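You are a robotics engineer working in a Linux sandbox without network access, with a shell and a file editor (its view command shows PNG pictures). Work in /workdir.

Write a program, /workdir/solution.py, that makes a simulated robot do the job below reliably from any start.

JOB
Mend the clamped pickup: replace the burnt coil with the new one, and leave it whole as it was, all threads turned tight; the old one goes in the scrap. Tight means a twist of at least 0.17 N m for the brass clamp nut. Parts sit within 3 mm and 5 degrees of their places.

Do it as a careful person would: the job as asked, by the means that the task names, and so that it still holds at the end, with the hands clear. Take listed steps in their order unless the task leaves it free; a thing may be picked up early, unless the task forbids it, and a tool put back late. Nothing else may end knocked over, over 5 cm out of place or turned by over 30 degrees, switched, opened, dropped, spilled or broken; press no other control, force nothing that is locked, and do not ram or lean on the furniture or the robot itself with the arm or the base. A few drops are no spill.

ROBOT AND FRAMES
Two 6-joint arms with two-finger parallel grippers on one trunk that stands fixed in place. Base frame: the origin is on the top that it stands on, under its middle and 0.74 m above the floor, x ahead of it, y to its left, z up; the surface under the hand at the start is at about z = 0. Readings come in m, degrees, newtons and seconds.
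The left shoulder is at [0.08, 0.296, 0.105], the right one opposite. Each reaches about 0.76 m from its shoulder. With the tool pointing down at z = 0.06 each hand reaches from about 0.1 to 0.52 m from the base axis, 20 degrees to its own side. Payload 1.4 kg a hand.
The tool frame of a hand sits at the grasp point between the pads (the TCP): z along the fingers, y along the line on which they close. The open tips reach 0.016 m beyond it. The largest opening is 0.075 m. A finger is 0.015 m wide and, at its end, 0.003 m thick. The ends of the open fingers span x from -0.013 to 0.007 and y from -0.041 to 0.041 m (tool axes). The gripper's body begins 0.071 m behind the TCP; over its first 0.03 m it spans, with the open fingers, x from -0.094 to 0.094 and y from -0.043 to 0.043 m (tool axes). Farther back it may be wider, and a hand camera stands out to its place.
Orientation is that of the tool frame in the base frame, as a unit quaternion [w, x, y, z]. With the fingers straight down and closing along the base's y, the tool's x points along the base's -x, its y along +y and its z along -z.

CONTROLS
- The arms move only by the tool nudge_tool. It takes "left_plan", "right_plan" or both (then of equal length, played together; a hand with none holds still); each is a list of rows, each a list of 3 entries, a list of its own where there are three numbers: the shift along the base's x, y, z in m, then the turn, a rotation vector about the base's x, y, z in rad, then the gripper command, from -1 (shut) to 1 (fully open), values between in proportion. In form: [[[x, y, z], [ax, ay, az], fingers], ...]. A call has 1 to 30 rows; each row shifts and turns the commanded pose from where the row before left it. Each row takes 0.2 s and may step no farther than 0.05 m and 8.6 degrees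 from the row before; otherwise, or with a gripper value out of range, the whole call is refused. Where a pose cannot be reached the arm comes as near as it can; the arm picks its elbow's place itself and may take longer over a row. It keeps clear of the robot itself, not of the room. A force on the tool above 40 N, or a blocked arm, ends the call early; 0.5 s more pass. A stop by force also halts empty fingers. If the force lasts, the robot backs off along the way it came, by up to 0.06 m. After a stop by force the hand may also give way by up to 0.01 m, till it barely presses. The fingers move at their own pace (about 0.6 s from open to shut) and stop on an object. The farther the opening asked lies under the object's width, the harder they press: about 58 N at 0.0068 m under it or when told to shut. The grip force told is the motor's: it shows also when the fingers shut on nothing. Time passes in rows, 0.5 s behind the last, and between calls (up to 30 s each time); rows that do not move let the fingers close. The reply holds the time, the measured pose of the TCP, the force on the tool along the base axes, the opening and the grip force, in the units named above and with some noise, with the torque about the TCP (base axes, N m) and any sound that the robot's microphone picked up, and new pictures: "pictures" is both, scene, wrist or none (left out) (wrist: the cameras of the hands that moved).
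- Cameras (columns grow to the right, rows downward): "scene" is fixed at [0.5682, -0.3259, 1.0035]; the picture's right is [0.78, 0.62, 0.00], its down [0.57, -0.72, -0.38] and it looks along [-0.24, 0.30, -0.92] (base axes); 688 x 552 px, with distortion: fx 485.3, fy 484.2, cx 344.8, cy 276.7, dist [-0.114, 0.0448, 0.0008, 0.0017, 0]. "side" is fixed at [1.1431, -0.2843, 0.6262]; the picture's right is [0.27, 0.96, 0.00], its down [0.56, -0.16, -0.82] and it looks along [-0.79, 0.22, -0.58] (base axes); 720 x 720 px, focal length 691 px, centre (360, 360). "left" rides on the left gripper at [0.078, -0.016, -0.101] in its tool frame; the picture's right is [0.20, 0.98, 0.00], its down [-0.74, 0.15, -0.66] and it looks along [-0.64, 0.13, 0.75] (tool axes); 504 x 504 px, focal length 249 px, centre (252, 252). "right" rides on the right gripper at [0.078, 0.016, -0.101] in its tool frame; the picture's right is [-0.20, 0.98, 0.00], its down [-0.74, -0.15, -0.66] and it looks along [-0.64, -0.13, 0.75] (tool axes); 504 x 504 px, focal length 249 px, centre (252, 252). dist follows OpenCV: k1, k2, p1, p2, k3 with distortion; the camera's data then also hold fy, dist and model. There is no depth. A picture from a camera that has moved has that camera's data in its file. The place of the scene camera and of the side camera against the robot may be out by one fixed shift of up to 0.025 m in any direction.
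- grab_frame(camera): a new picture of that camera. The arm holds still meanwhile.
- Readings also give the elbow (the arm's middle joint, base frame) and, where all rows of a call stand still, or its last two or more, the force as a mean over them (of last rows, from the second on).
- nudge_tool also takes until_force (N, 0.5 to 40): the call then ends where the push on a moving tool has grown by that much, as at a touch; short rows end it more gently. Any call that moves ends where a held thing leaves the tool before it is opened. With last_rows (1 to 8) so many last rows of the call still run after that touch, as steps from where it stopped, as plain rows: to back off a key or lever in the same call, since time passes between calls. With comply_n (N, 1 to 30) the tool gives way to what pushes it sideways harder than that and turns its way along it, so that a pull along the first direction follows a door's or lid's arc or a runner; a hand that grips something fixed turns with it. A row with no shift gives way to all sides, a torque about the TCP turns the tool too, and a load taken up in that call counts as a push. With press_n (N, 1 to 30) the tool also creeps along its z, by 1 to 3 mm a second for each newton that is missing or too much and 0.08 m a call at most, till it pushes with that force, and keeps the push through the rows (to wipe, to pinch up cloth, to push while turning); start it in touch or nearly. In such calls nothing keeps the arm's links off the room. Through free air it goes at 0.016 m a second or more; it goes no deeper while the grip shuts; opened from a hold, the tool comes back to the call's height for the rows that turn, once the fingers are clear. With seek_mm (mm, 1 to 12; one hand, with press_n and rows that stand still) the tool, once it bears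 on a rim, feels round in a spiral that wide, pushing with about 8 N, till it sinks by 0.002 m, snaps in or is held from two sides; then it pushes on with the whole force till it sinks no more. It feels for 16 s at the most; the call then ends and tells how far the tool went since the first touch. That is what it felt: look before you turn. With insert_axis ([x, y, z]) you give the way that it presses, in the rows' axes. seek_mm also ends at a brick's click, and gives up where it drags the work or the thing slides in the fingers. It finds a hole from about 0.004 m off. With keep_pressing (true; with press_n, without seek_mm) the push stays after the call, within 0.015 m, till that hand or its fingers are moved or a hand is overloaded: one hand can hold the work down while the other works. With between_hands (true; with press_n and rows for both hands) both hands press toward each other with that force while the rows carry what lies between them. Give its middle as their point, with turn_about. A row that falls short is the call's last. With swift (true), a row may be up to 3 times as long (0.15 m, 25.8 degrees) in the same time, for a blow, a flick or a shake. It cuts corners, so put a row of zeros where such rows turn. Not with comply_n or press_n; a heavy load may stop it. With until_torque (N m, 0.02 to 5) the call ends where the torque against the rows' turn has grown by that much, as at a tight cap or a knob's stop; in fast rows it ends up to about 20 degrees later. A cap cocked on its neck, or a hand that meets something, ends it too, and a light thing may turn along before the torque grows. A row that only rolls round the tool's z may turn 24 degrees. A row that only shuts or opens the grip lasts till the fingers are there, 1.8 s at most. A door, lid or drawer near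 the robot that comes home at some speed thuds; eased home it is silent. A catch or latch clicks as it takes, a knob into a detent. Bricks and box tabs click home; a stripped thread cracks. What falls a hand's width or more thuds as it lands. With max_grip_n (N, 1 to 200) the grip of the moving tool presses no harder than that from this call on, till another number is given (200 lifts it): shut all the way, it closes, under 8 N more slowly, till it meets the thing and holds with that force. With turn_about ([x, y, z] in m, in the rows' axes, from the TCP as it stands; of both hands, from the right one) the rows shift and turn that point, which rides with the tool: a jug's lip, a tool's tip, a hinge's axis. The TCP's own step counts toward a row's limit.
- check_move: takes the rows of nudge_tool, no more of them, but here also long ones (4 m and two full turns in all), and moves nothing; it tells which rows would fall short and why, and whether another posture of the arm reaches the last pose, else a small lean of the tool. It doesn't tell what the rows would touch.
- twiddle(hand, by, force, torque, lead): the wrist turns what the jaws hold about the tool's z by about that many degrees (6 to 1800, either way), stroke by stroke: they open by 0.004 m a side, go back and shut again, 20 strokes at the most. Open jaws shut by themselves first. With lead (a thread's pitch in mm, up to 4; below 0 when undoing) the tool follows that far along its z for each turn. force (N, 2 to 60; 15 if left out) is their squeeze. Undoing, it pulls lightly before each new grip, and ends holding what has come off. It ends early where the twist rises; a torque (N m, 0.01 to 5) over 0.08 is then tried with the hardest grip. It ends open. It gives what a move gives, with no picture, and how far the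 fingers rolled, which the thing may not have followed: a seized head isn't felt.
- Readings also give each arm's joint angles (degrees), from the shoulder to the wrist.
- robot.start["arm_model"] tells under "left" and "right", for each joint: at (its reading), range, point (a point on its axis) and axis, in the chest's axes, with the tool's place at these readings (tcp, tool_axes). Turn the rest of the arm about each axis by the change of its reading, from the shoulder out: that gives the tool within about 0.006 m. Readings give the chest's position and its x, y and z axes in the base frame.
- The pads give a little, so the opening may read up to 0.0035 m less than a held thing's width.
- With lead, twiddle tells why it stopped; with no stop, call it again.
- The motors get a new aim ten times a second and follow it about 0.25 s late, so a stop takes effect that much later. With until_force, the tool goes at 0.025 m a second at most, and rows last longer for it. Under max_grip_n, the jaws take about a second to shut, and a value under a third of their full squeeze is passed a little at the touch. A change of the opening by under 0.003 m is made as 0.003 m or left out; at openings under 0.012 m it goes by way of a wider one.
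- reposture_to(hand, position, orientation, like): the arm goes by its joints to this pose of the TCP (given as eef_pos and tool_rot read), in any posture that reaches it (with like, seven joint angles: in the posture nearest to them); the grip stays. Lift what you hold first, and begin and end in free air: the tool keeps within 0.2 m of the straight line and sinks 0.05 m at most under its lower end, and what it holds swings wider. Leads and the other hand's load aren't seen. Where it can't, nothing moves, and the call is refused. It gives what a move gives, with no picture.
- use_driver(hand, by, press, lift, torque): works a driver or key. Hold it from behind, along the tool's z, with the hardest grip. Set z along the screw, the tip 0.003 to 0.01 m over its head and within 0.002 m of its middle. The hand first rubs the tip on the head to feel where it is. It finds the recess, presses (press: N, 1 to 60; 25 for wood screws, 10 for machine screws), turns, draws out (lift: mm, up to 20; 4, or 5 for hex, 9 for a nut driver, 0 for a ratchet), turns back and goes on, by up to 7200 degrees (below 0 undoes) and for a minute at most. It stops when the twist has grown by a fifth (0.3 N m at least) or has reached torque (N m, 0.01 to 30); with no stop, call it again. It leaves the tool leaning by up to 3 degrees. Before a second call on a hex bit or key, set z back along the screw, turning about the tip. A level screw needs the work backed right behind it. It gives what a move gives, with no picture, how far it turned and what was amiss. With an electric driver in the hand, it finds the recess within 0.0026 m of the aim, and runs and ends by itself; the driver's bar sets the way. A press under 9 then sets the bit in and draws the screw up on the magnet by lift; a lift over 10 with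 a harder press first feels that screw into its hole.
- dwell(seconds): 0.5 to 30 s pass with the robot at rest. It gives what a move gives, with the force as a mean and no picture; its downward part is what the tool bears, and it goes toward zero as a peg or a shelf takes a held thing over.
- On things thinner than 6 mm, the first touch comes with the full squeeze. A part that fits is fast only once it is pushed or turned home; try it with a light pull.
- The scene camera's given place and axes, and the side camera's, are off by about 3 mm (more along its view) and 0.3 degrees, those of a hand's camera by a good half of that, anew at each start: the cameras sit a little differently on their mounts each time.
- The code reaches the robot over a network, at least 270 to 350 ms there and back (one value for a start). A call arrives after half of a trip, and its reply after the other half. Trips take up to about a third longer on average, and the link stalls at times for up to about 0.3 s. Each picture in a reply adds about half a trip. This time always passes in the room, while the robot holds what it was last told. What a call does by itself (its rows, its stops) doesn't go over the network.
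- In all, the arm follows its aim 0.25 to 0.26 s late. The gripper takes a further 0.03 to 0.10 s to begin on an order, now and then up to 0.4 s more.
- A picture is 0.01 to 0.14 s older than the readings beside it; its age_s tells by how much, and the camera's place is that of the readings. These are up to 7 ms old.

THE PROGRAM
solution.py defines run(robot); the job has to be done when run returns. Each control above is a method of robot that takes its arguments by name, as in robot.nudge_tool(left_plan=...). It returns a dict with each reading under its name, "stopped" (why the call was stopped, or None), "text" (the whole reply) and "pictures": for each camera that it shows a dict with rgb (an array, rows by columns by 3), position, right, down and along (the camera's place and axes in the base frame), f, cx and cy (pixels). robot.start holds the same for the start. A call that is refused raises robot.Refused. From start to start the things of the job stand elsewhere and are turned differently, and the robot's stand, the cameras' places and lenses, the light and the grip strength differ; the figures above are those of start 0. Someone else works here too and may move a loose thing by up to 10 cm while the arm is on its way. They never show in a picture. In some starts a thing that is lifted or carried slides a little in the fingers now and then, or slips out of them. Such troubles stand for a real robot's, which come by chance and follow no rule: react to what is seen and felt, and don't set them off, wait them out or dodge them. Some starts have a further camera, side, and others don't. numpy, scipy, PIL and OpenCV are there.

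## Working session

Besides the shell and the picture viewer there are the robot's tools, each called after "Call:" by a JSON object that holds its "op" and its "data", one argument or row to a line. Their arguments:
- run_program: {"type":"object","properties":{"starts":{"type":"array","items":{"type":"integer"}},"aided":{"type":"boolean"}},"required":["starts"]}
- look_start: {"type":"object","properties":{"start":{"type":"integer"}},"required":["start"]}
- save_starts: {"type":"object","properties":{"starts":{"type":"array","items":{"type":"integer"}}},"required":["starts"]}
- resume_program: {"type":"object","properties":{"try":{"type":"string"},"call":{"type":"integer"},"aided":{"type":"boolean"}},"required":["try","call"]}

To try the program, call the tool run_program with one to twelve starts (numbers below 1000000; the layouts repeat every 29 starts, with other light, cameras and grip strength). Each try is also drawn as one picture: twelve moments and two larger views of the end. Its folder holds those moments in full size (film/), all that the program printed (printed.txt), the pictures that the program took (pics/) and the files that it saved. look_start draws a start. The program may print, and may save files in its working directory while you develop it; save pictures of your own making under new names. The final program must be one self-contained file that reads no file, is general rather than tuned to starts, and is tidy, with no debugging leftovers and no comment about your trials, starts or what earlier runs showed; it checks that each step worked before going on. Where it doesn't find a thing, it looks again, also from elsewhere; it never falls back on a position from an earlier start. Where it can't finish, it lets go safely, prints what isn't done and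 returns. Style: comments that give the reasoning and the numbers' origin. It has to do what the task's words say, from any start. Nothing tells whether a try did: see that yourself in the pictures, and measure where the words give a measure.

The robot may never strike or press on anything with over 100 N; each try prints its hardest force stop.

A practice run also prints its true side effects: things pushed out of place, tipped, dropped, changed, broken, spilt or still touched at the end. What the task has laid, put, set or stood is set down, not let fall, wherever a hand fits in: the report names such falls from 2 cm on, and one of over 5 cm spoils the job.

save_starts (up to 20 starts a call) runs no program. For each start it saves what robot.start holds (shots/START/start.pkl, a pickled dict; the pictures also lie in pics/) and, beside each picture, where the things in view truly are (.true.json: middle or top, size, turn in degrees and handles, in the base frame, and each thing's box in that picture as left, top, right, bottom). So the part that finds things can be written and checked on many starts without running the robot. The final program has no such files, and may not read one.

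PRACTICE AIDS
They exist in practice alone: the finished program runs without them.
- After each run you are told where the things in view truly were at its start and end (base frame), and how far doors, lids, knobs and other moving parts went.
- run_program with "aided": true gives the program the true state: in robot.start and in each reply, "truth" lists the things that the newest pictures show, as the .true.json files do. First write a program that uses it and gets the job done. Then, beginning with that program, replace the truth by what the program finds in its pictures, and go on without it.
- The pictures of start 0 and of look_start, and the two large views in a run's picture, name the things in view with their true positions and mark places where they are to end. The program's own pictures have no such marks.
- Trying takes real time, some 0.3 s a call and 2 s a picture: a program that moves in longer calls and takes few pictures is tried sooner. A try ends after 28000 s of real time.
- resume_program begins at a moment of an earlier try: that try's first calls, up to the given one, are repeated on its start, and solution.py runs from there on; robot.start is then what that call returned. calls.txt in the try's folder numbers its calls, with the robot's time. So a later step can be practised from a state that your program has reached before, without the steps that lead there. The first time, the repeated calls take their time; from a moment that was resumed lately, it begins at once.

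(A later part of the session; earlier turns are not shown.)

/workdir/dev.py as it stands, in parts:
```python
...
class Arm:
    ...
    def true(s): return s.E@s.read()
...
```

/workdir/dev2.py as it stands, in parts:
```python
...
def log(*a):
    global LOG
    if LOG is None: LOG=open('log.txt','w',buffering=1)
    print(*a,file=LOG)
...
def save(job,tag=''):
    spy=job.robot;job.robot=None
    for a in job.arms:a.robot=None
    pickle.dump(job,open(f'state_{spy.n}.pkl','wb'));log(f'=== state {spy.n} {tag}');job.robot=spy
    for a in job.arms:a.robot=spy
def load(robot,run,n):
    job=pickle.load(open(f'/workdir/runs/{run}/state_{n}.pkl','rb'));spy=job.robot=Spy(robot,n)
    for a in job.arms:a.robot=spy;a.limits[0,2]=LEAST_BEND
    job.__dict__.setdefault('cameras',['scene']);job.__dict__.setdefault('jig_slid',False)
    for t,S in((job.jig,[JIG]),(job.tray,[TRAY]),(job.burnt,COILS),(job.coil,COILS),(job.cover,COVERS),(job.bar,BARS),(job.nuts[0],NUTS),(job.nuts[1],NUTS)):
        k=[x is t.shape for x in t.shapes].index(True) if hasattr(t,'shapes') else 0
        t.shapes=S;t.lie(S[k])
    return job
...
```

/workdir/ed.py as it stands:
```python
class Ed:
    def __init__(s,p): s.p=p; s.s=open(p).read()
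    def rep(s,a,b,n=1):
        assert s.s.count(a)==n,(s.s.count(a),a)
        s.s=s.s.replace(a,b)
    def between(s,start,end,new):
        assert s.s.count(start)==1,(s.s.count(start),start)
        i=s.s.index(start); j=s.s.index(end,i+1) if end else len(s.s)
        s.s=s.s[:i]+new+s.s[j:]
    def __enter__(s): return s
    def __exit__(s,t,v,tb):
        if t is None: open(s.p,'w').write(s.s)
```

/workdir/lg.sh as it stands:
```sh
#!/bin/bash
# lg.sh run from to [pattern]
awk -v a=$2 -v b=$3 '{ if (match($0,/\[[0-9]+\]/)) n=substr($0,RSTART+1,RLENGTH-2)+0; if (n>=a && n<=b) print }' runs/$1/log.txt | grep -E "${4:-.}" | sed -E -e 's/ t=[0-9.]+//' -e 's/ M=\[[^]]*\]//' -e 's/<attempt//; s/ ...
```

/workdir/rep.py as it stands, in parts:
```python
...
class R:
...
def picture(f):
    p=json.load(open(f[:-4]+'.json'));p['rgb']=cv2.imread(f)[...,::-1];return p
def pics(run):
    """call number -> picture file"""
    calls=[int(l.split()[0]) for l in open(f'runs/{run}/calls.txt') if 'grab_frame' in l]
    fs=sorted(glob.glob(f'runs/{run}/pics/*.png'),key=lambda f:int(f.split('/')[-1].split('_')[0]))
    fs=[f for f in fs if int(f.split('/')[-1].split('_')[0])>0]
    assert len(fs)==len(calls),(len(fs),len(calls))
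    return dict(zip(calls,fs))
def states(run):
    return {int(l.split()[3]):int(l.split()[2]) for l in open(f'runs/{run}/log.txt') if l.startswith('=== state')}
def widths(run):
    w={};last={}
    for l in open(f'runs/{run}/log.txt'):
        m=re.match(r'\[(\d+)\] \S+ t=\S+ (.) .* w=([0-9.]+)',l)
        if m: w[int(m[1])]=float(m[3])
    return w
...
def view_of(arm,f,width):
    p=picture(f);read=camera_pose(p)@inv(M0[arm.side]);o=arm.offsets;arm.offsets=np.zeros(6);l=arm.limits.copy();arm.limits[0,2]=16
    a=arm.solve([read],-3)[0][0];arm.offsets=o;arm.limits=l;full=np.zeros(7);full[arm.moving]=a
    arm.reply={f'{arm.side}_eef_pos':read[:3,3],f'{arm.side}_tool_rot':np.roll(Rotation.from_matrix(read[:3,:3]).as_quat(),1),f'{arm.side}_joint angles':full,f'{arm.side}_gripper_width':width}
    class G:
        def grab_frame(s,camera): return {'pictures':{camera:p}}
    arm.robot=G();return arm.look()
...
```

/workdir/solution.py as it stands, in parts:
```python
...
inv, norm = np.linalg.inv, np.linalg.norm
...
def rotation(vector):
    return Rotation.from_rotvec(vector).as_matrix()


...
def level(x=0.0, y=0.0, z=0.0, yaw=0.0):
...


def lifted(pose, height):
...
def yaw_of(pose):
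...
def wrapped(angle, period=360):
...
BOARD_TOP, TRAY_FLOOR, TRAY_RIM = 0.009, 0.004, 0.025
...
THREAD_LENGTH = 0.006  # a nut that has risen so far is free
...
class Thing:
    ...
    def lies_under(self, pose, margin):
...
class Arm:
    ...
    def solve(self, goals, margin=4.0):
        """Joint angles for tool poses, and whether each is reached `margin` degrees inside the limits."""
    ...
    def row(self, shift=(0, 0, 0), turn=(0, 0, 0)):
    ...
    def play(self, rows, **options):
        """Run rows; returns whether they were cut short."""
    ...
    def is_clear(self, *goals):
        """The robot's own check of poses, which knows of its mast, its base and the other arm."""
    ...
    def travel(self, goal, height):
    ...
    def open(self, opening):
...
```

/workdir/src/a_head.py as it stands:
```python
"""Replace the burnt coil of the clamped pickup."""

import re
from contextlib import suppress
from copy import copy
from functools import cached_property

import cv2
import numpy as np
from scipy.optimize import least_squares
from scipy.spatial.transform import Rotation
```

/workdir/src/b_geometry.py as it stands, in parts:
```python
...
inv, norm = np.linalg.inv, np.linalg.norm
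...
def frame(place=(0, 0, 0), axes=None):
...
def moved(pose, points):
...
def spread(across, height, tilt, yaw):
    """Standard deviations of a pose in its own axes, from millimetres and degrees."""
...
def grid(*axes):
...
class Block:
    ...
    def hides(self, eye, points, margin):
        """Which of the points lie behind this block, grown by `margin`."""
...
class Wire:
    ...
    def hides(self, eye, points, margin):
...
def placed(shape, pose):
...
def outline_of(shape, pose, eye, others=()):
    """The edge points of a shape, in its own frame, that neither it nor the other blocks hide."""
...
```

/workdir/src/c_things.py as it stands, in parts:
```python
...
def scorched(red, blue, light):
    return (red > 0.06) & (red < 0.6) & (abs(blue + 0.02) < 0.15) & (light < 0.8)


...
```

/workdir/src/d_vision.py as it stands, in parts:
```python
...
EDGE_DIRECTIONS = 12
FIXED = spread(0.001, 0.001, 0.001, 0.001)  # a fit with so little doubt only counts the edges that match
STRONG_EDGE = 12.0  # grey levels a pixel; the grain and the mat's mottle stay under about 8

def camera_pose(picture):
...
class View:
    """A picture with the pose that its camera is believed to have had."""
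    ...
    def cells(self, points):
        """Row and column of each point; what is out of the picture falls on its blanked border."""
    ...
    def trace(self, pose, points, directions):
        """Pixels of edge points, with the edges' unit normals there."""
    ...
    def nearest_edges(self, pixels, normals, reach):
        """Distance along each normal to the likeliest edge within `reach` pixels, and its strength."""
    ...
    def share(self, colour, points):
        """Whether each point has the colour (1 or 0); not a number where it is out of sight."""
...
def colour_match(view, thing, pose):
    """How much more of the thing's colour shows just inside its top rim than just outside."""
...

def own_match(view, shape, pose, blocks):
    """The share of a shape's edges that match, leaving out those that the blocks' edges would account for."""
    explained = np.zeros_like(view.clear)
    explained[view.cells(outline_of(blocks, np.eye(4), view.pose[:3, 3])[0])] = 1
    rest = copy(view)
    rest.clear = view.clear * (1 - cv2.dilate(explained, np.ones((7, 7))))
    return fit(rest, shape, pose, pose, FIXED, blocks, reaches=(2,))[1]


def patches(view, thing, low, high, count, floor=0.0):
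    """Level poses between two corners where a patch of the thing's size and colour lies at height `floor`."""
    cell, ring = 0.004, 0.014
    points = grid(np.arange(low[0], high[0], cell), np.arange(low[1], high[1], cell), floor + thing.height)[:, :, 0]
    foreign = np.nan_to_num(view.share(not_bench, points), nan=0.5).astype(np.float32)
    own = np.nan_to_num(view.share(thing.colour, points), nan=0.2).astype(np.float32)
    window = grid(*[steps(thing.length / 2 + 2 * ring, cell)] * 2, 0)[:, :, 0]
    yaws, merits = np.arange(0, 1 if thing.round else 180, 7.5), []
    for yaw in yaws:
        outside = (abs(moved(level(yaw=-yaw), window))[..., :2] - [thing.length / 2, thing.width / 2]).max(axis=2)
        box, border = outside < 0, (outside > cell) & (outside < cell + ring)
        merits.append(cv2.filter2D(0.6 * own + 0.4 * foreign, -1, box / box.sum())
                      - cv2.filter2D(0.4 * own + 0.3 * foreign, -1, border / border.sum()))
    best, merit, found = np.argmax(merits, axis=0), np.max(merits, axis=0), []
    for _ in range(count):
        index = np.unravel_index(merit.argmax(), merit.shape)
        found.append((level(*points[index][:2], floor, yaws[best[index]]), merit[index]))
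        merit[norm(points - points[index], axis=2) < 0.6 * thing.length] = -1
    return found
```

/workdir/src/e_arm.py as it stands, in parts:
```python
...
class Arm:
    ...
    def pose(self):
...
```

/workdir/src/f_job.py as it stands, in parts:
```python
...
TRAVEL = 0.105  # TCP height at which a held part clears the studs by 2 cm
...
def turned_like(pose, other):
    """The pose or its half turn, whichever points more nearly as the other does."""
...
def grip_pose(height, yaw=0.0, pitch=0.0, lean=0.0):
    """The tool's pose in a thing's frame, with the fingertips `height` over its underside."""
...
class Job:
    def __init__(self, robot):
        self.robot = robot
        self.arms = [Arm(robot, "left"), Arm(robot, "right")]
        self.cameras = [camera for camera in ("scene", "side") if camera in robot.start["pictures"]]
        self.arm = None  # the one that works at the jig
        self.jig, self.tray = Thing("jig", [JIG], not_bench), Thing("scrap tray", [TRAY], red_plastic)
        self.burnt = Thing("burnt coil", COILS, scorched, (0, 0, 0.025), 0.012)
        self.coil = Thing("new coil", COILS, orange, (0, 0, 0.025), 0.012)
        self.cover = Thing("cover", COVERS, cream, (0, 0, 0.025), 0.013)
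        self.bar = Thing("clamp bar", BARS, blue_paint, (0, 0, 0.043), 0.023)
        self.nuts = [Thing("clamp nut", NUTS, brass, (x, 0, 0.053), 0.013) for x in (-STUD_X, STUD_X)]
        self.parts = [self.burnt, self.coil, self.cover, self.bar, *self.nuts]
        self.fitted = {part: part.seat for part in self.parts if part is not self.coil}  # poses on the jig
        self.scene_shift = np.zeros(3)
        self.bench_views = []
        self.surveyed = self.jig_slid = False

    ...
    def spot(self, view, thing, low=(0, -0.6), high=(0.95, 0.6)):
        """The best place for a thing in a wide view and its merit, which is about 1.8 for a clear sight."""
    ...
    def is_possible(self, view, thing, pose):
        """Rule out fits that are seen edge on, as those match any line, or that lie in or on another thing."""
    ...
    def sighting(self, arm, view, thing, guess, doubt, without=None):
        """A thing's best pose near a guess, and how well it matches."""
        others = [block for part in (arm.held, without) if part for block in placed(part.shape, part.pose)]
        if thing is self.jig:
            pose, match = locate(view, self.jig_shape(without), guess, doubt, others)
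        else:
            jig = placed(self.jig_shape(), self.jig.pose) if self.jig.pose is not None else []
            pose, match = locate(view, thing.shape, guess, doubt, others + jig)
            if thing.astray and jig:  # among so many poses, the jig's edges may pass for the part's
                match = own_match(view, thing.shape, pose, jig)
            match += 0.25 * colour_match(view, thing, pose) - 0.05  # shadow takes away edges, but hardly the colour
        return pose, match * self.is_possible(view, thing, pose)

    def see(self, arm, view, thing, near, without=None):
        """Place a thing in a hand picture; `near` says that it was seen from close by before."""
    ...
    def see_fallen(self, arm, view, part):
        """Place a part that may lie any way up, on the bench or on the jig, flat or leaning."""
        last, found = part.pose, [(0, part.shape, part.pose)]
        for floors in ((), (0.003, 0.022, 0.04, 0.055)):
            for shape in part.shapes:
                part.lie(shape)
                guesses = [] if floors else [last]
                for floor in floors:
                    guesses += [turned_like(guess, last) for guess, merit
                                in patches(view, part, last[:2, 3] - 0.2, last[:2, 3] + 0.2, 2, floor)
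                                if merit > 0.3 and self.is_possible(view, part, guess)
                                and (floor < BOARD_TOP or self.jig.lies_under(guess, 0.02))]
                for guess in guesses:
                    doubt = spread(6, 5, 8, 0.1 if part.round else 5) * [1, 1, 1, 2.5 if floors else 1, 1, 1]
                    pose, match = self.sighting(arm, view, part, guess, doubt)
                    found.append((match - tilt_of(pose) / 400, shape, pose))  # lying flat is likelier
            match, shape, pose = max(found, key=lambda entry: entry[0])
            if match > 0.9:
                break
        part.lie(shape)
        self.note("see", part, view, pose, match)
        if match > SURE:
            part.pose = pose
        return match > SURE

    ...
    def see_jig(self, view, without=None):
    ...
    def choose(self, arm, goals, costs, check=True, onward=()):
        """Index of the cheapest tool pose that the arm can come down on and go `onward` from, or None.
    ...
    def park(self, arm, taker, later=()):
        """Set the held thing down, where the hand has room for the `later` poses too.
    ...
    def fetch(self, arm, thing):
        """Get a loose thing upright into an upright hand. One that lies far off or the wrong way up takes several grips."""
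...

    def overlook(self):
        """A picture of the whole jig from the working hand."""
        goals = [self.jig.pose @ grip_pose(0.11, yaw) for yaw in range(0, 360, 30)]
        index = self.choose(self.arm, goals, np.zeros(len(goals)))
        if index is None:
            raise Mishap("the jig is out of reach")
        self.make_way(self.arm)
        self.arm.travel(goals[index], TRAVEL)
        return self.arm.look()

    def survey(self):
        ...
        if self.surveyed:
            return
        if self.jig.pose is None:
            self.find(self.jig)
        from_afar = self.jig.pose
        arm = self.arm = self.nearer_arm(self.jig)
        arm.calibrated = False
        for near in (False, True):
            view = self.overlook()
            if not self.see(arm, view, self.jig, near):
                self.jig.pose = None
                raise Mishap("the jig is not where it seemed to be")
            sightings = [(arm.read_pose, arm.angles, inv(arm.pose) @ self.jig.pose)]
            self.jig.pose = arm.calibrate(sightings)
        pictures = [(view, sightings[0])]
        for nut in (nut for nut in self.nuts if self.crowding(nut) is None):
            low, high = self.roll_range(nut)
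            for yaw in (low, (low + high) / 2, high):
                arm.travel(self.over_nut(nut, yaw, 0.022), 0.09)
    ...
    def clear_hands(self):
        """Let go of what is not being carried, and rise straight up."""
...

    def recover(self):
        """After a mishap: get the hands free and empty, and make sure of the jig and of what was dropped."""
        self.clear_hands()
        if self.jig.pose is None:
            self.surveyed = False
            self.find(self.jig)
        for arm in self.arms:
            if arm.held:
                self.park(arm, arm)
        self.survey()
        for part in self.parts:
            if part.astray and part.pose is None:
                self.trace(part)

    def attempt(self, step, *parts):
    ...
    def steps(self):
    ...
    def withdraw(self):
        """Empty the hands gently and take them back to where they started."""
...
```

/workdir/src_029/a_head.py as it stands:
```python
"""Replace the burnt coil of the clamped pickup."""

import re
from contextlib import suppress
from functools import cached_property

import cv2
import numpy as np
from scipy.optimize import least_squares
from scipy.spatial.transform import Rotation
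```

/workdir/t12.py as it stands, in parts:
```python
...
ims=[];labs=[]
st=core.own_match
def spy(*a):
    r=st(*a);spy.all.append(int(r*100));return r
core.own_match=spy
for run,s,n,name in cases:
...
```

```bash
cd /workdir && cat > t13.py <<'E'
from rep import *
import core
def brown(r,b,l): return (r>0.2)&(r<0.65)&(abs(b+0.02)<0.15)&(l<1.1)
for run in sorted(glob.glob('runs/029_*')+glob.glob('runs/022_*')+glob.glob('runs/017_*')):
    run=run[5:]
    if not os.path.exists(f'runs/{run}/log.txt'): continue
    st=states(run)
    if 11 not in st: continue
    P=pics(run);job=load(R(),run,st[11]);true=job.burnt.pose;out=[]
    ns=[n for n in P if 'scene' in P[n] and n>st[5]][:3]
    for n in ns:
        p=picture(P[n]);v=View(p,frame(job.scene_shift)@camera_pose(p));job.burnt.pose=None
        for c in(scorched,brown):
            job.burnt.colour=c;pose,m=job.spot(v,job.burnt)
            out.append(f'{m:.2f}'+('*' if pose is not None and norm(pose[:2,3]-true[:2,3])<0.03 else ' '))
        out.append('|')
    if 12 in st:
        job=load(R(),run,st[12]);W=widths(run);n=max(k for k in P if k<=st[12]);arm=job.arms['right' in P[n]];v=view_of(arm,P[n],W[max(k for k in W if k<n)])
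        floor=moved(job.tray.pose,grid(steps(0.066,0.003),steps(0.046,0.003),0.012).reshape(-1,3))
        out.append('area %.2f %.2f'%tuple(np.nansum(v.share(c,floor))*9e-6/0.08/0.0304 for c in(scorched,brown)))
    print(run,*out)
E
python3 t13.py
```

```text
017_start0 1.79* 1.71* | 1.71* 1.83* | 1.80* 1.83* |
017_start21 1.17  0.79  | 1.23  1.13* | 1.19  1.02  | area 0.53 0.82
017_start28 1.10* 0.95  | 1.55* 1.70* | 1.13  0.96  | area 1.01 0.83
017_start8 1.54* 1.40* | 1.16  1.06  | area 0.60 0.90
022_start59 1.14  1.28  | 1.71* 1.73* | 1.66* 1.83* |
022_start60 1.28  1.39* | 1.87* 1.80* |
022_start62 1.59* 1.54* | 1.78* 1.87* |
022_start64 1.23  1.34  | 1.91* 1.83* | 1.69* 1.83* | area 0.57 0.90
022_start69 1.22* 1.14* | 1.80* 1.84* | 1.79* 1.83* | area 0.75 1.19
022_start73 1.20  1.01  | 1.20  1.76* | 1.22  1.76* | area 0.43 0.89
022_start87 1.35* 1.04  | 1.36  1.70* | 1.70* 1.72* | area 0.62 0.95
029_start100 1.19  1.05  | 1.24  1.80* | 1.24  1.80* | area 0.66 1.04
029_start101 1.07  1.38  | 1.08  0.98  | 1.07  1.03  | area 0.98 0.87
029_start105 1.48* 1.45* | 1.06  1.84* | area 0.49 0.81
029_start90 1.36* 1.37  | 1.66* 1.78* | 1.28* 1.09* | area 1.06 0.95
029_start91 1.49* 1.40* | 1.67* 1.91* | 1.29  0.99  | area 0.57 0.89
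029_start96 1.27  1.35  | 1.11* 0.92  | 1.29  0.87  | area 0.45 0.80
029_start99 1.61* 1.45* | 1.87* 1.84* | 1.32  0.99  | area 0.96 0.84
```

```bash
cd /workdir && python3 - <<'E'
from ed import Ed
with Ed('src/c_things.py') as e:
    e.rep('(red > 0.06) & (red < 0.6) & (abs(blue + 0.02) < 0.15) & (light < 0.8)','(red > 0.2) & (red < 0.65) & (abs(blue + 0.02) < 0.15) & (light < 1.1)')
with Ed('src/d_vision.py') as e:
    e.between('def own_match(','def patches(','''def is_phantom(view, thing, pose, blocks):
    """Whether a fit lacks the thing's colour, or the blocks' edges that it should hide show through it."""
    top = grid(steps(thing.length / 2 - 0.003, 0.002), steps(thing.width / 2 - 0.003, 0.002), thing.height)
    coloured = view.share(thing.colour, moved(pose, top))
    if np.nansum(coloured) <= 0.2 * np.isfinite(coloured).sum():  # glare may leave no more than a fifth
        return True
    eye = view.pose[:3, 3]
    points, directions = outline_of(blocks, np.eye(4), eye)
    behind = np.any([block.hides(eye, points, -0.002) for block in placed(thing.shape, pose)], axis=0)
    behind &= view.clear[view.cells(points)] > 0
    if behind.sum() < 20:
        return False
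    gaps, strength = view.nearest_edges(*view.trace(np.eye(4), points[behind], directions[behind]), 2)
    return np.mean((abs(gaps) < 1) & (strength > STRONG_EDGE)) > 0.5


''')
    e.rep('''FIXED = spread(0.001, 0.001, 0.001, 0.001)  # a fit with so little doubt only counts the edges that match
''','')
with Ed('src/a_head.py') as e: e.rep('from copy import copy\n','')
with Ed('src/f_job.py') as e:
    e.rep('FIXED','spread(0.001, 0.001, 0.001, 0.001)')
    e.rep('''            if thing.astray and jig:  # among so many poses, the jig's edges may pass for the part's
                match = own_match(view, thing.shape, pose, jig)
            match += 0.25 * colour_match(view, thing, pose) - 0.05  # shadow takes away edges, but hardly the colour
''','''            match += 0.25 * colour_match(view, thing, pose) - 0.05  # shadow takes away edges, but hardly the colour
            if thing.astray and jig and is_phantom(view, thing, pose, jig):
                match = 0
''')
with Ed('t12.py') as e:
    e.rep('st=core.own_match','st=core.is_phantom');e.rep('core.own_match=spy','core.is_phantom=spy');e.rep('int(r*100)','int(r)')
E
python3 t12.py
```

```text
018_start12 257 cover True over 1.07 [420.3 203.1   2. ] 50 1 2s [1, 1, 1, 0, 0]
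018_start12 391 cover True over 1.1 [423.5 203.5   0.9] 50 1 9s [1, 1, 1, 0, 1, 0, 0, 1, 0, 1]
018_start12 409 cover True over 1.09 [322.  269.1  37.9] 67 1 1s [0, 0, 0]
018_start12 238 bar True up 1.15 [241.6 302.4  -4.1] 68 2 3s [1, 1, 0, 0, 0]
018_start7 287 burnt True up 1.12 [ 252.3 -144.3    1.1] 60 3 5s [1, 1, 0, 0, 0, 0, 1, 0, 0, 1, 1, 0]
018_start25 259 bar True up 1.18 [188.  343.3  -2.9] 51 8 2s [1, 1, 0, 0, 1, 0]
018_start12 287 burnt True up 0.98 [280.4 399.9   1.1] 68 7 2s [1, 1, 0, 1, 0, 0]
018_start3 309 cover False up 0 [252.7 352.3  25.5] 70 0 10s [1, 1, 1, 1, 1, 1, 1, 1, 1, 1, 1, 1, 1]
018_start3 312 cover True over 1.02 [301.3 345.5   9.8] 70 31 22s [1, 1, 1, 1, 1, 0, 1, 1, 1, 1, 1, 1, 1, 0, 1, 1]
018_start3 314 cover True over 0.95 [300.9 344.9  10.5] 70 32 38s [1, 1, 1, 1, 1, 0, 1, 1, 1, 1, 1, 1, 1, 0, 1, 1]
029_start100 297 coil False side 0.42 [222.8  36.3  29.6] 1 36 1s [1, 1, 1, 0]
```

```bash
cd /workdir && python3 - <<'E'
from ed import Ed
with Ed('src/f_job.py') as e:
    e.rep('''                    guesses += [turned_like(guess, last) for guess, merit
                                in patches(view, part, last[:2, 3] - 0.2, last[:2, 3] + 0.2, 2, floor)
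                                if merit > 0.3 and self.is_possible(view, part, guess)
                                and (floor < BOARD_TOP or self.jig.lies_under(guess, 0.02))]
''','''                    guesses += [turned_like(guess, last) for guess, merit
                                in patches(view, part, last[:2, 3] - 0.2, last[:2, 3] + 0.2, 5, floor)
                                if merit > 0.25 and self.is_possible(view, part, guess)
                                and (floor < BOARD_TOP or self.jig.lies_under(guess, 0.02))][:2]
''')
    e.rep('''    def overlook(self):
        """A picture of the whole jig from the working hand."""
        goals = [self.jig.pose @ grip_pose(0.11, yaw) for yaw in range(0, 360, 30)]
        index = self.choose(self.arm, goals, np.zeros(len(goals)))
''','''    def overlook(self, roll=0):
        """A picture of the whole jig from the working hand, with the wrist rolled about so far."""
        goals = [self.jig.pose @ grip_pose(0.11, yaw) for yaw in range(0, 360, 30)]
        index = self.choose(self.arm, goals, abs(self.arm.solve(goals)[0][:, 5] - roll) / 30)
''')
    e.between('        view = self.overlook()\n        self.see_jig(view)\n        part.pose = self.jig.pose @ lifted','    def recover','''        for roll in (0, -90, 90):  # the fingers hide a part of each picture
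            view = self.overlook(roll)
            self.see_jig(view)
            part.pose = self.jig.pose @ lifted(part.seat, THREAD_LENGTH * (part in self.nuts))
            if self.see_fallen(self.arm, view, part):
                return
            part.pose = None

''')
E
cat > stub_drops.py <<'E'
import sys;sys.path.insert(0,'/workdir')
from dev2 import *
import json
def run(robot):
    run,n,seed,names,tilt=json.load(open('/workdir/drops.json'))
    job=load(robot,run,n);arm=job.arm;rng=np.random.default_rng(seed)
    def truth(part):
        key={'clamp nut':'nut','clamp bar':'bar'}.get(part.name,part.name)
        return [(np.round(moved(inv(job.jig.pose),t['centre'])*1000).astype(int).tolist(),round(wrapped(t['yaw']-yaw_of(job.jig.pose))),t.get('tilt')) for t in job.robot.truth if key in t['name']]
    for name in names:
        part=job.nuts[0] if name=='nut' else getattr(job,name);first=[1];n0=job.robot.n
        def step():
            job.fetch(arm,part)
            if first:
                first.pop();log('=== DROP',name)
                for _ in range(50):
                    lean=rng.uniform(-tilt,tilt)
                    goal=job.jig.pose@level(rng.uniform(-.05,.05),rng.uniform(-.09,.09),0.085,rng.choice([0,180])+rng.uniform(-30,30))@frame(axes=rotation([np.radians(lean),0,0]))@inv(arm.grasp)
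                    if arm.solve([goal])[1][0] and arm.is_clear(goal): break
                arm.travel(goal,TRAVEL+0.01)
                arm.opening=part.width+0.008
                try: arm.play([arm.row()]*3);arm.opening=0;arm.play([arm.row()]*4)
                finally: job.robot.grab_frame(camera='scene');a=truth(part);job.robot.grab_frame(camera=arm.side);first.clear();step.fell=a or truth(part);log('   FELL',step.fell)
        try:
            job.attempt(step);job.robot.grab_frame(camera=arm.side);print(name,n0,'fell',step.fell,'held',truth(part),'calls',job.robot.n-n0);job.attempt(lambda:arm.held and job.park(arm,arm))
        except Exception as e:
            import traceback;log(traceback.format_exc());print(name,n0,'fell',getattr(step,'fell',0),'FAILED',repr(e))
            job.clear_hands()
        save(job,name)
    job.withdraw()
E
cp stub_drops.py solution.py; echo '["022_start64",308,1,["cover","cover","cover","nut","nut","bar","bar","burnt","burnt"],40]' > drops.json
```

```text
(no output)
```

Call:
{"op": "resume_program", "data": {
  "try": "runs/022_start64",
  "call": 308,
  "aided": true
}}

```text
start 64: the program ran to its end; ended at 2544 s after 1350 calls; force stops 2, the hardest at 42 N; side effects: pk burnt was dropped, not set down; picture: runs/030_start64/film.png
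truly, at the start (base frame, m): potting jig middle [0.232, 0.341, 0.033], turned -63.0 degrees; magnet plate middle [0.232, 0.341, 0.028], turned -63.0 degrees; new coil middle [0.22, 0.071, 0.014], turned 65.0 degrees; cream pickup cover middle [0.232, 0.341, 0.034], turned -63.0 degrees; blue clamp bar middle [0.232, 0.341, 0.048], turned -63.0 degrees; brass clamp nut middle [0.204, 0.396, 0.059], turned -63.0 degrees; brass clamp nut middle [0.26, 0.285, 0.059], turned -63.0 degrees; scrap top [0.344, -0.3, 0.004], turned -84.0 degrees; scrap tray middle [0.344, -0.3, 0.013], turned -84.0 degrees; pickup leaflet middle [0.609, 0.188, 0.133], turned -95.0 degrees; coil board middle [0.301, -0.057, 0.005], turned -84.0 degrees; blue cloth middle [0.366, 0.643, 0.019], its own corners [[0.316, 0.63, 0.001], [0.378, 0.555, 0.001], [0.385, 0.576, 0.063], [0.406, 0.781, 0.001]], 24% lying open
truly, at the end (base frame, m): potting jig middle [0.233, 0.341, 0.033], turned -62.0 degrees; magnet plate middle [0.234, 0.341, 0.028], turned -62.0 degrees; new coil middle [0.234, 0.341, 0.032], turned 118.0 degrees; cream pickup cover middle [0.227, 0.517, 0.009], turned 112.0 degrees; blue clamp bar middle [0.193, 0.312, 0.005], turned -62.0 degrees; brass clamp nut middle [0.166, 0.46, 0.006], turned 148.0 degrees; brass clamp nut middle [0.147, 0.314, 0.012], turned 116.0 degrees; burnt coil middle [0.186, 0.272, 0.012], turned 118.0 degrees; scrap top [0.344, -0.3, 0.004], turned -84.0 degrees; scrap tray middle [0.344, -0.3, 0.013], turned -84.0 degrees; pickup leaflet middle [0.609, 0.188, 0.133], turned -95.0 degrees; coil board middle [0.301, -0.057, 0.005], turned -84.0 degrees; blue cloth middle [0.371, 0.645, 0.017], its own corners [[0.32, 0.631, 0.001], [0.384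, 0.555, 0.001], [0.401, 0.574, 0.049], [0.406, 0.781, 0.001]], 24% lying open
d the cover.
cover 371 fell [([48, -126, 13], -155, 162)] held [([35, -217, 23], 7, 0)] calls 111
Trying again: the cover slipped out of the fingers.
Trying again: the fingers missed the cover.
cover 490 fell [([-14, -76, 15], 180, 159)] held [([151, -80, 24], 17, 0)] calls 141
Trying again: the clamp nut slipped out of the fingers.
Trying again: the clamp nut is out of reach.
Trying again: the clamp nut is out of reach.
Trying again: the clamp nut is out of reach.
Trying again: the clamp nut is out of reach.
Trying again: the clamp nut is out of reach.
Trying again: the clamp nut is out of reach.
nut 639 fell [([126, -7, 5], 31, 0), ([4, 75, 12], 9, 90)] FAILED Mishap('the clamp nut is out of reach')
Trying again: the clamp nut is out of reach.
Trying again: the clamp nut is out of reach.
Trying again: the clamp nut is out of reach.
Trying again: the clamp nut is out of reach.
Trying again: the clamp nut is out of reach.
Trying again: the clamp nut is out of reach.
Trying again: the clamp nut is out of reach.
nut 785 fell 0 FAILED Mishap('the clamp nut is out of reach')
Trying again: the clamp bar slipped out of the fingers.
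bar 950 fell [([5, -72, 5], -172, 180)] held [([-1, -82, 30], -172, 180)] calls 41
Trying again: the clamp bar slipped out of the fingers.
Trying again: the left hand was stopped short of its aim.
Trying again: the left hand was stopped short of its aim.
Trying again: the left hand was stopped on its way.
Trying again: the left hand was stopped on its way.
Trying again: the left hand was stopped on its way.
Trying again: the left hand was stopped on its way.
bar 999 fell [([-10, 54, 5], 176, 0)] FAILED Mishap('the left hand was stopped on its way')
Trying again: the left hand was stopped on its way.
Trying again: the left hand was stopped on its way.
Trying again: the left hand was stopped on its way.
Trying again: the left hand was stopped on its way.
Trying again: the burnt coil slipped out of the fingers.
burnt 1283 fell [([27, -62, 18], 156, 27)] held [([26, -62, 30], 155, 24)] calls 51
Trying again: the burnt coil slipped out of the fingers.
Trying again: the burnt coil is out of reach.
Trying again: the burnt coil is out of reach.
Trying again: the left hand was stopped on its way.
Trying again: the left hand was stopped on its way.
Trying again: the left hand was stopped on its way.
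Trying again: the left hand was stopped on its way.
burnt 1342 fell [([-50, 64, 12], 0, 22)] FAILED Mishap('the left hand was stopped on its way')
```

```bash
cd /workdir; cat runs/030_start64/printed.txt | grep -v Trying | head -3; W=170 ./lg.sh 030_start64 316 372 | grep -v "check left" | sed -e 's/<fetch//; s/<step//; s/<take//'
```

```text
cover 308 fell [([41, -82, 15], -18, 17)] held [([113, -119, 21], -18, 0)] calls 55
cover 371 fell [([48, -126, 13], -155, 162)] held [([35, -217, 23], 7, 0)] calls 111
cover 490 fell [([-14, -76, 15], 180, 159)] held [([151, -80, 24], 17, 0)] calls 141
[316] shut<clasp l p=[199.6 180.2 16.5] F=[-1.4, 1.1, -0.5] w=0.037 j7=-16.5 el=136.8
[317] lift l p=[199.7 179.8 31.2] F=[0.1, -0.1, -1.4] w=0.037 j7=-16.5 el=134.4
 [318] held cover 0.90 at [194.1 195. 13.4] yaw 117.9 tilt 0.5
=== DROP cover
[320] travel l p=[267.7 421.5 108.2] F=[0.7, 0.8, 1.3] w=0.037 j7=67.0 el=116.1
[321] travel l p=[267.9 421.4 107.9] F=[0.4, 0.2, 0.4] w=0.037 j7=67.1 el=116.1
[322] step l p=[268.3 421.1 107.6] F=[-1.2, -0.6, 1.3] w=0.0462 j7=67.5 el=116.1
[323] step l p=[268. 421.4 107.1] F=[-0.7, -0.3, 0.0] w=0.0 j7=67.4 el=116.1
 FELL [([41, -82, 15], -18, 17)]
 MISHAP the cover slipped out of the fingers
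[326] open<clear_hands<recover l p=[268. 421.4 107.1] F=[0.0, -0.1, 0.2] w=0.0465 j7=67.4 el=116.1
[328] travel<overlook<trace l p=[232.9 341.1 128.7] F=[0.5, 0.0, 0.7] w=0.0465 j7=12.3 el=116.5
 [329] see jig 0.90 at [217.1 345.2 0.4] yaw 117.0 tilt 0.2
 [329] see cover 1.13 at [258.1 427.7 4.4] yaw 99.5 tilt 16.5
[332] travel<clasp l p=[264.1 434.3 91.2] F=[0.6, -0.5, 1.2] w=0.0605 j7=-110.4 el=123.0
 [333] see cover 1.04 at [257. 428.4 5.5] yaw 99.6 tilt 16.3
[334] travel<clasp l p=[238.1 421.8 105.6] F=[0.1, -0.6, 0.6] w=0.0605 j7=-8.5 el=110.3
[335] travel<clasp l p=[265.3 442.7 87.1] F=[-0.6, 0.0, 0.2] w=0.0605 j7=36.7 el=110.6
 [336] see cover 1.15 at [256. 428.2 7. ] yaw 99.9 tilt 16.2
[337] settle<clasp l p=[266.8 440.6 62.5] F=[2.0, 1.7, 0.9] w=0.0605 j7=43.3 el=120.0
[338] settle<clasp l p=[264.4 441.4 63. ] F=[0.5, 1.4, 0.0] w=0.0605 j7=43.2 el=120.1
 [339] see cover 1.15 at [256. 428.2 7.3] yaw 99.8 tilt 16.6
[340] settle<clasp l p=[262.7 441. 39. ] F=[0.6, 1.4, 1.2] w=0.0605 j7=42.7 el=123.5
[341] settle<clasp l p=[264.1 441.7 39.4] F=[-1.0, -2.1, 0.6] w=0.0605 j7=42.7 el=123.2
[342] shut<clasp l p=[264.1 441.8 39.5] F=[0.2, -0.6, 0.4] w=0.0367 j7=42.5 el=123.1
[343] lift l p=[263.7 441.7 55.7] F=[-0.5, -0.2, -1.8] w=0.0367 j7=42.3 el=120.8
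 [344] held cover 0.99 at [256.2 427.2 23.9] yaw 99.3 tilt 16.0
[347] travel<park l p=[270.4 525.5 56.8] F=[0.2, 0.0, 0.2] w=0.0367 j7=43.4 el=89.6
 [348] held cover 0.79 at [255. 510.2 28.1] yaw 99.3 tilt 0.2
[349] touch_down<park l p=[270.6 521.5 31.4] F=[0.5, 0.0, 0.3] w=0.0367 j7=43.4 el=93.5 STOP12 force on the t
[350] open<let_go<park l p=[270.7 522.2 31.1] F=[-0.7, -0.4, 0.6] w=0.0599 j7=43.4 el=93.5
[351] let_go<park l p=[273.3 531. 68.6] F=[0.4, -0.1, -1.4] w=0.0599 j7=43.3 el=85.7
 [352] see cover 1.00 at [255.1 506.3 3.1] yaw 99.3 tilt 0.1
[355] travel<clasp l p=[269.4 512.6 78.6] F=[0.3, 0.2, 1.4] w=0.0599 j7=48.9 el=105.1
 [356] see cover 1.12 at [256.7 506.7 1.6] yaw 98.8 tilt 0.1
[357] settle<clasp l p=[275.1 514.5 47.8] F=[0.6, -0.4, 1.8] w=0.0599 j7=49.3 el=109.5
 [358] see cover 1.10 at [256.1 506.8 1.1] yaw 98.9 tilt 0.1
[359] settle<clasp l p=[273.2 514. 22.9] F=[-0.3, 0.0, 0.8] w=0.0599 j7=49.2 el=113.6
[360] shut<clasp l p=[273.4 514.7 22. ] F=[-0.4, 0.8, -0.1] w=0.037 j7=49.5 el=113.7
[361] lift l p=[272.6 514.6 34.8] F=[0.3, 0.1, -1.0] w=0.037 j7=49.5 el=111.9
 [362] held cover 0.87 at [255.4 507.7 14.9] yaw 99.1 tilt 0.3
[366] travel<park<<lambda> l p=[269.9 517.3 44.7] F=[-0.3, 0.1, 1.0] w=0.037 j7=29.2 el=107.5
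 [367] held cover 0.87 at [253.5 511.7 25.8] yaw 77.1 tilt 0.4
[368] touch_down<park<<lambda> l p=[272.7 515.1 20.4] F=[0.1, -0.5, 1.3] w=0.037 j7=29.2 el=110.8 STOP11 force on the t
[369] open<let_go<park l p=[269.6 515.2 20.7] F=[-0.9, 0.8, 2.3] w=0.0599 j7=29.0 el=110.8
[370] let_go<park<<lambda> l p=[271.7 516.2 59.1] F=[-0.2, 0.5, -1.9] w=0.0602 j7=29.2 el=104.9
 [371] see cover 1.11 at [256.6 509.5 1.8] yaw 76.5 tilt 0.0
=== state 371 cover
```

```bash
cd /workdir && W=150 ./lg.sh 030_start64 500 625 | grep -v "check left" | sed -e 's/<fetch//; s/<step//; s/<take//; s/ el=.*[0-9]$//' | grep -v "open<\|travel<send" | head -110
```

```text
[500] settle<clasp l p=[360.5 480.8 19. ] F=[1.9, 1.8, -0.5] w=0.0602 j7=-35.4
[501] shut<clasp l p=[359.8 480.8 19.3] F=[-0.8, -0.4, 0.4] w=0.037 j7=-35.5
[502] lift l p=[358.7 479.8 34.5] F=[0.6, 1.2, -2.1] w=0.037 j7=-35.5
 [503] held cover 0.86 at [343.8 479.2 16.1] yaw -10.3 tilt 0.6
=== DROP cover
[505] travel l p=[290.6 367.3 114.4] F=[1.5, 1.4, 1.4] w=0.037 j7=84.4
[506] step l p=[290.6 367.1 113.9] F=[1.1, 1.9, 0.3] w=0.0462 j7=84.8
[507] step l p=[291.3 367.4 114. ] F=[-1.1, 0.8, -1.2] w=0.0 j7=84.8
 FELL [([-14, -76, 15], 180, 159)]
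 MISHAP the cover slipped out of the fingers
[512] travel<overlook<trace l p=[230.8 338.5 127.3] F=[-0.9, -1.6, -0.8] w=0.0468 j7=-11.2
 [513] see jig 0.92 at [216.3 345.1 0.3] yaw 117.0 tilt 0.3
 [513] see cover OVER 1.07 at [277.9 373. 6.5] yaw 118.1 tilt 20.8
[516] travel<clasp l p=[290.8 369.3 98.5] F=[0.1, 0.1, 1.8] w=0.0596 j7=92.6
 [517] see cover OVER 1.05 at [279.1 374.7 6. ] yaw 117.0 tilt 20.6
[518] drag_clear<clasp l p=[293.4 374.6 74. ] F=[-2.8, -1.2, -1.2] w=0.0176 j7=91.4
[519] settle<drag_clear<clasp l p=[293.4 374.1 51.9] F=[-1.0, -0.5, 2.2] w=0.0 j7=91.3
[520] drag_clear<clasp l p=[299.6 393.1 34.6] F=[1.3, 0.7, 7.0] w=0.0028 j7=87.4 el=128.8 stops so far: 1, the hardest at 40 N STOP16 force on th
[521] drag_clear<clasp l p=[299.8 391.5 82. ] F=[0.3, 0.4, -1.1] w=0.0 j7=87.7 el=120.7 stops so far: 1, the hardest at 40 N
 [523] see cover OVER 1.04 at [277.3 377.3 5.4] yaw 116.8 tilt 20.4
[524] drag_clear<clasp l p=[290.9 375.5 74.4] F=[-2.1, -0.6, -1.1] w=0.0106 j7=90.5 el=125.6 stops so far: 1, the hardest at 40 N
[525] settle<drag_clear<clasp l p=[290.7 377.9 49.9] F=[0.8, 0.2, 1.4] w=0.0 j7=90.3 el=129.8 stops so far: 1, the hardest at 40 N
[526] settle<drag_clear<clasp l p=[291.5 376.7 49. ] F=[-2.1, -0.4, 0.3] w=0.0 j7=90.5 el=129.8 stops so far: 1, the hardest at 40 N
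[527] drag_clear<clasp l p=[293.8 401.4 32.7] F=[-1.3, -3.9, 7.0] w=0.0 j7=84.2 el=129.1 stops so far: 1, the hardest at 40 N
[528] drag_clear<clasp l p=[295. 407.9 78.9] F=[0.4, 0.5, -1.7] w=0.0 j7=84.3 el=120.8 stops so far: 1, the hardest at 40 N
 [530] see cover OVER 1.04 at [278.2 382.8 5.6] yaw 114.5 tilt 19.7
[531] drag_clear<clasp l p=[292.4 382.7 74.9] F=[1.2, 0.8, -0.3] w=0.0042 j7=89.4 el=124.4 stops so far: 1, the hardest at 40 N
[532] settle<drag_clear<clasp l p=[292. 381.9 50.3] F=[0.6, 0.5, 1.6] w=0.0 j7=89.3 el=128.9 stops so far: 1, the hardest at 40 N
[533] drag_clear<clasp l p=[291.9 406.1 32. ] F=[-3.5, -3.5, 4.4] w=0.0 j7=83.6 el=128.8 stops so far: 1, the hardest at 40 N
[534] drag_clear<clasp l p=[293.6 413.3 79.4] F=[0.4, -0.8, -0.7] w=0.0 j7=83.7 el=120.4 stops so far: 1, the hardest at 40 N
 [536] see cover OVER 1.01 at [278.4 387.6 5.7] yaw 115.0 tilt 20.5
[537] settle<clasp l p=[289.9 386.9 65.1] F=[0.8, 0.2, 0.5] w=0.0602 j7=84.7 el=132.8 stops so far: 1, the hardest at 40 N
 [538] see cover OVER 1.00 at [279. 386.9 6.5] yaw 114.7 tilt 20.9
[539] settle<clasp l p=[293.1 386.8 43.7] F=[0.3, -0.3, 1.9] w=0.0602 j7=85.4 el=137.5 stops so far: 1, the hardest at 40 N
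[540] settle<clasp l p=[292.3 386.5 41.6] F=[-1.3, -1.6, -0.7] w=0.0602 j7=85.4 el=137.5 stops so far: 1, the hardest at 40 N
[541] shut<clasp l p=[292.4 385.6 42.3] F=[1.0, -0.2, 0.2] w=0.0381 j7=85.4 el=137.5 stops so far: 1, the hardest at 40 N
[542] lift l p=[292.9 384.1 58.5] F=[0.2, -0.1, -1.8] w=0.0381 j7=85.7 el=134.9 stops so far: 1, the hardest at 40 N
 [543] held cover OVER 0.88 at [279.9 385.9 23.5] yaw 114.8 tilt 21.9
[546] travel<park<turn_over l p=[214.4 539.3 55.4] F=[-0.9, -2.1, -0.1] w=0.0375 j7=76.0 el=104.9 stops so far: 1, the hardest at 40 N
 [547] held cover OVER 0.91 at [196.1 524.7 25.9] yaw 137.6 tilt 3.2
[548] touch_down<park<turn_over l p=[211.2 539.3 33.2] F=[0.1, -0.4, -0.3] w=0.0375 j7=75.3 el=110.9 stops so far: 1, the hardest at 40 N STOP10 force
[549] touch_down<park<turn_over l p=[211.7 538. 33. ] F=[-1.4, -1.9, 0.4] w=0.0375 j7=75.2 el=111.8 stops so far: 1, the hardest at 40 N STOP4 force o
[551] let_go<park<turn_over l p=[213.6 540.9 70.7] F=[1.6, 2.4, 0.4] w=0.0596 j7=75.3 el=104.9 stops so far: 1, the hardest at 40 N
 [552] see cover OVER 1.03 at [194.3 524.2 2.3] yaw 137.4 tilt 0.2
[553] swing<turn_over l p=[222.5 523.1 60. ] F=[-0.9, -0.5, 0.9] w=0.0596 j7=102.0 el=120.1 stops so far: 1, the hardest at 40 N
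[554] settle<turn_over l p=[218.9 522.3 24.1] F=[0.4, 0.2, 1.2] w=0.0596 j7=102.5 el=125.6 stops so far: 1, the hardest at 40 N
[555] settle<turn_over l p=[220.5 523.9 22.3] F=[-0.9, -1.6, 1.2] w=0.0596 j7=102.5 el=125.6 stops so far: 1, the hardest at 40 N
[556] shut<turn_over l p=[220.4 525. 22. ] F=[0.7, -0.3, 0.1] w=0.0372 j7=102.9 el=125.6 stops so far: 1, the hardest at 40 N
[557] swing<turn_over l p=[193.4 545.9 74.4] F=[0.5, -2.7, 3.3] w=0.0372 j7=40.4 el=99.8 stops so far: 1, the hardest at 40 N
[558] settle<turn_over l p=[192.6 545. 67.3] F=[-0.4, -1.4, 6.1] w=0.0372 j7=39.3 el=99.7 stops so far: 1, the hardest at 40 N
[559] settle<turn_over l p=[192.5 545.8 66.6] F=[-0.2, -2.9, 7.4] w=0.0372 j7=39.4 el=99.5 stops so far: 1, the hardest at 40 N
[560] settle<turn_over l p=[193.2 545.4 65.1] F=[-0.6, 1.1, 5.6] w=0.0372 j7=39.5 el=100.0 stops so far: 1, the hardest at 40 N
[561] settle<turn_over l p=[192.7 546.2 65.2] F=[0.8, 2.0, 5.6] w=0.0372 j7=40.1 el=100.2 stops so far: 1, the hardest at 40 N
[562] touch_down<turn_over l p=[194.7 544.7 66.7] F=[-0.9, 1.6, 3.9] w=0.0372 j7=39.5 el=100.6 stops so far: 1, the hardest at 40 N STOP5 force 
[563] touch_down<turn_over l p=[194.2 544.7 61.1] F=[-0.9, 1.5, 12.1] w=0.0372 j7=39.3 el=101.0 stops so far: 1, the hardest at 40 N
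[564] touch_down<turn_over l p=[194.1 545.2 59.4] F=[-0.6, 1.5, 17.4] w=0.0372 j7=39.2 el=100.6 stops so far: 1, the hardest at 40 N
[566] swing<turn_over l p=[218.2 527.3 33.9] F=[1.0, 0.8, 0.7] w=0.0602 j7=114.3 el=121.3 stops so far: 1, the hardest at 40 N
[567] settle<turn_over l p=[218.4 522. 54.7] F=[0.3, 0.6, -2.8] w=0.0602 j7=113.6 el=119.7 stops so far: 1, the hardest at 40 N
[568] settle<turn_over l p=[220.1 520. 53.7] F=[0.4, -0.3, -0.2] w=0.0602 j7=113.1 el=119.4 stops so far: 1, the hardest at 40 N
[569] shut<turn_over l p=[220.6 519.2 53.5] F=[-0.8, 1.2, -0.5] w=0.0 j7=112.6 el=119.7 stops so far: 1, the hardest at 40 N
 MISHAP the fingers missed the cover
[571] clear_hands<recover l p=[220.3 518.5 102.9] F=[1.0, -0.3, -1.3] w=0.0468 j7=112.8 el=111.5 stops so far: 1, the hardest at 40 N
[573] travel<overlook<trace l p=[229.7 339.6 127.7] F=[-1.9, 0.6, 0.0] w=0.0468 j7=-11.4 el=116.5 stops so far: 1, the hardest at 40 N
 [574] see jig 0.91 at [216.6 344.4 0. ] yaw 117.0 tilt 0.2
 [574] see cover OVER 1.14 at [238.5 485.9 -1.7] yaw 136.2 tilt 0.4
[577] travel<clasp l p=[255.4 494. 74.7] F=[-1.3, 0.0, 1.0] w=0.0596 j7=83.7 el=118.0 stops so far: 1, the hardest at 40 N
[578] travel<clasp l p=[255.3 493.9 74.6] F=[-0.3, -0.5, 2.0] w=0.0596 j7=83.7 el=118.1 stops so far: 1, the hardest at 40 N
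 [579] see cover OVER 1.10 at [237.3 488. 1.5] yaw 136.9 tilt 0.6
[580] settle<clasp l p=[253.8 499. 47.7] F=[-1.3, -1.2, 0.2] w=0.0596 j7=83.6 el=122.6 stops so far: 1, the hardest at 40 N
 [581] see cover OVER 1.01 at [236.1 488.4 1.6] yaw 136.8 tilt 0.5
[582] settle<clasp l p=[254. 500.2 26.2] F=[-0.7, 0.5, 1.8] w=0.0596 j7=83.5 el=125.8 stops so far: 1, the hardest at 40 N
[583] settle<clasp l p=[253.9 499.1 25.3] F=[-0.3, -0.1, -0.8] w=0.0596 j7=83.6 el=125.7 stops so far: 1, the hardest at 40 N
[584] shut<clasp l p=[253.4 498.6 25. ] F=[-0.1, 0.6, 0.9] w=0.0372 j7=83.5 el=125.8 stops so far: 1, the hardest at 40 N
[585] lift l p=[253.8 498.2 40.6] F=[0.8, 1.5, -2.4] w=0.0372 j7=83.6 el=123.6 stops so far: 1, the hardest at 40 N
 [586] held cover OVER 0.90 at [236.8 488.1 17.4] yaw 136.8 tilt 0.3
[589] travel<park<turn_over l p=[208.5 536.8 47.8] F=[0.3, -0.3, 0.4] w=0.0372 j7=72.2 el=119.2 stops so far: 1, the hardest at 40 N
 [590] held cover OVER 0.89 at [193.8 524. 25.4] yaw 137.1 tilt 0.2
[591] touch_down<park<turn_over l p=[210.6 537.7 24.7] F=[-0.5, -0.3, 3.2] w=0.0372 j7=72.2 el=122.2 stops so far: 1, the hardest at 40 N STOP11 force
[593] let_go<park<turn_over l p=[210. 537.2 62.8] F=[0.3, 0.7, -1.3] w=0.0602 j7=72.3 el=116.3 stops so far: 1, the hardest at 40 N
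 [594] see cover OVER 1.01 at [195.5 525.1 2.7] yaw 136.9 tilt 0.1
[595] swing<turn_over l p=[222.4 524. 61.2] F=[-2.1, -0.3, 0.0] w=0.0602 j7=101.0 el=119.9 stops so far: 1, the hardest at 40 N
[596] settle<turn_over l p=[221.1 523.5 23.5] F=[0.5, 0.8, 0.7] w=0.0602 j7=102.3 el=125.4 stops so far: 1, the hardest at 40 N
[597] settle<turn_over l p=[221.3 524.8 22.9] F=[2.0, 0.8, 0.2] w=0.0602 j7=102.2 el=125.9 stops so far: 1, the hardest at 40 N
[598] shut<turn_over l p=[221.9 525.8 23. ] F=[0.3, 0.8, 0.3] w=0.0372 j7=101.7 el=125.7 stops so far: 1, the hardest at 40 N
[599] swing<turn_over l p=[192.4 548.1 72.6] F=[0.4, -2.7, 1.7] w=0.0372 j7=39.9 el=98.8 stops so far: 1, the hardest at 40 N
[600] settle<turn_over l p=[193.6 546.4 66.6] F=[-0.5, -1.9, 2.5] w=0.0372 j7=39.4 el=99.3 stops so far: 1, the hardest at 40 N
[601] settle<turn_over l p=[194.6 546.4 66.3] F=[-0.7, 2.1, 3.0] w=0.0372 j7=39.5 el=99.3 stops so far: 1, the hardest at 40 N
[602] settle<turn_over l p=[194.1 547.4 65.6] F=[-0.4, -2.8, 2.6] w=0.0372 j7=39.5 el=99.2 stops so far: 1, the hardest at 40 N
[603] touch_down<turn_over l p=[195.8 545.5 63.1] F=[-0.9, 1.4, 3.8] w=0.0372 j7=39.4 el=100.1 stops so far: 1, the hardest at 40 N STOP5 force 
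[604] touch_down<turn_over l p=[195.2 545.9 59.3] F=[-0.9, 0.6, 8.7] w=0.0372 j7=39.3 el=100.1 stops so far: 1, the hardest at 40 N
[606] swing<turn_over l p=[221.3 524.9 44.3] F=[-2.7, -0.1, -0.3] w=0.0602 j7=112.4 el=120.2 stops so far: 1, the hardest at 40 N
[607] settle<turn_over l p=[220.7 522. 53.6] F=[0.6, -0.1, -1.5] w=0.0602 j7=112.4 el=119.8 stops so far: 1, the hardest at 40 N
[608] settle<turn_over l p=[221.1 521.1 54.8] F=[0.9, 0.0, -0.9] w=0.0602 j7=112.8 el=119.5 stops so far: 1, the hardest at 40 N
[609] shut<turn_over l p=[221.3 520.6 54.9] F=[-1.0, -0.4, -0.1] w=0.0372 j7=112.7 el=119.4 stops so far: 1, the hardest at 40 N
[610] swing<turn_over l p=[195.2 546.6 74.3] F=[0.7, -2.2, -0.3] w=0.0372 j7=47.4 el=102.3 stops so far: 1, the hardest at 40 N
[611] settle<turn_over l p=[199.2 544.9 42.3] F=[1.0, -2.0, 9.7] w=0.0372 j7=46.2 el=105.4 stops so far: 1, the hardest at 40 N
[612] settle<turn_over l p=[198.6 544.7 39.1] F=[-1.7, 1.0, 15.8] w=0.0372 j7=46.1 el=105.9 stops so far: 1, the hardest at 40 N
[613] settle<turn_over l p=[198.7 544.9 40.6] F=[-1.3, 0.2, 11.0] w=0.0372 j7=46.1 el=105.7 stops so far: 1, the hardest at 40 N
[614] touch_down<turn_over l p=[200.3 543.6 44.3] F=[-1.1, 0.6, 6.2] w=0.0372 j7=45.9 el=106.0 stops so far: 1, the hardest at 40 N STOP4 force 
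[615] touch_down<turn_over l p=[201.5 542.9 45.4] F=[-0.7, 2.6, 4.9] w=0.0372 j7=45.7 el=106.1 stops so far: 1, the hardest at 40 N STOP5 force 
[616] touch_down<turn_over l p=[202. 542.4 46. ] F=[-1.6, 2.2, 6.0] w=0.0372 j7=45.2 el=105.8 stops so far: 1, the hardest at 40 N STOP6 force o
[618] turn_over l p=[202.2 542.7 91.1] F=[0.3, 0.2, -2.0] w=0.0602 j7=45.4 el=101.0 stops so far: 1, the hardest at 40 N
[621] travel<clasp l p=[209.2 536. 77.9] F=[0.0, -0.1, 1.4] w=0.0602 j7=72.0 el=114.2 stops so far: 1, the hardest at 40 N
 [622] see cover 1.12 at [202.4 520.8 2.3] yaw 134.7 tilt 0.5
[623] settle<clasp l p=[216. 534.8 48.3] F=[-0.9, -0.5, 1.2] w=0.0602 j7=72.3 el=119.3 stops so far: 1, the hardest at 40 N
[624] settle<clasp l p=[218.3 533.5 48.3] F=[-1.2, -1.7, -0.1] w=0.0602 j7=71.9 el=119.2 stops so far: 1, the hardest at 40 N
 [625] see cover 1.04 at [202.3 520.5 2.2] yaw 134.7 tilt 0.6
```

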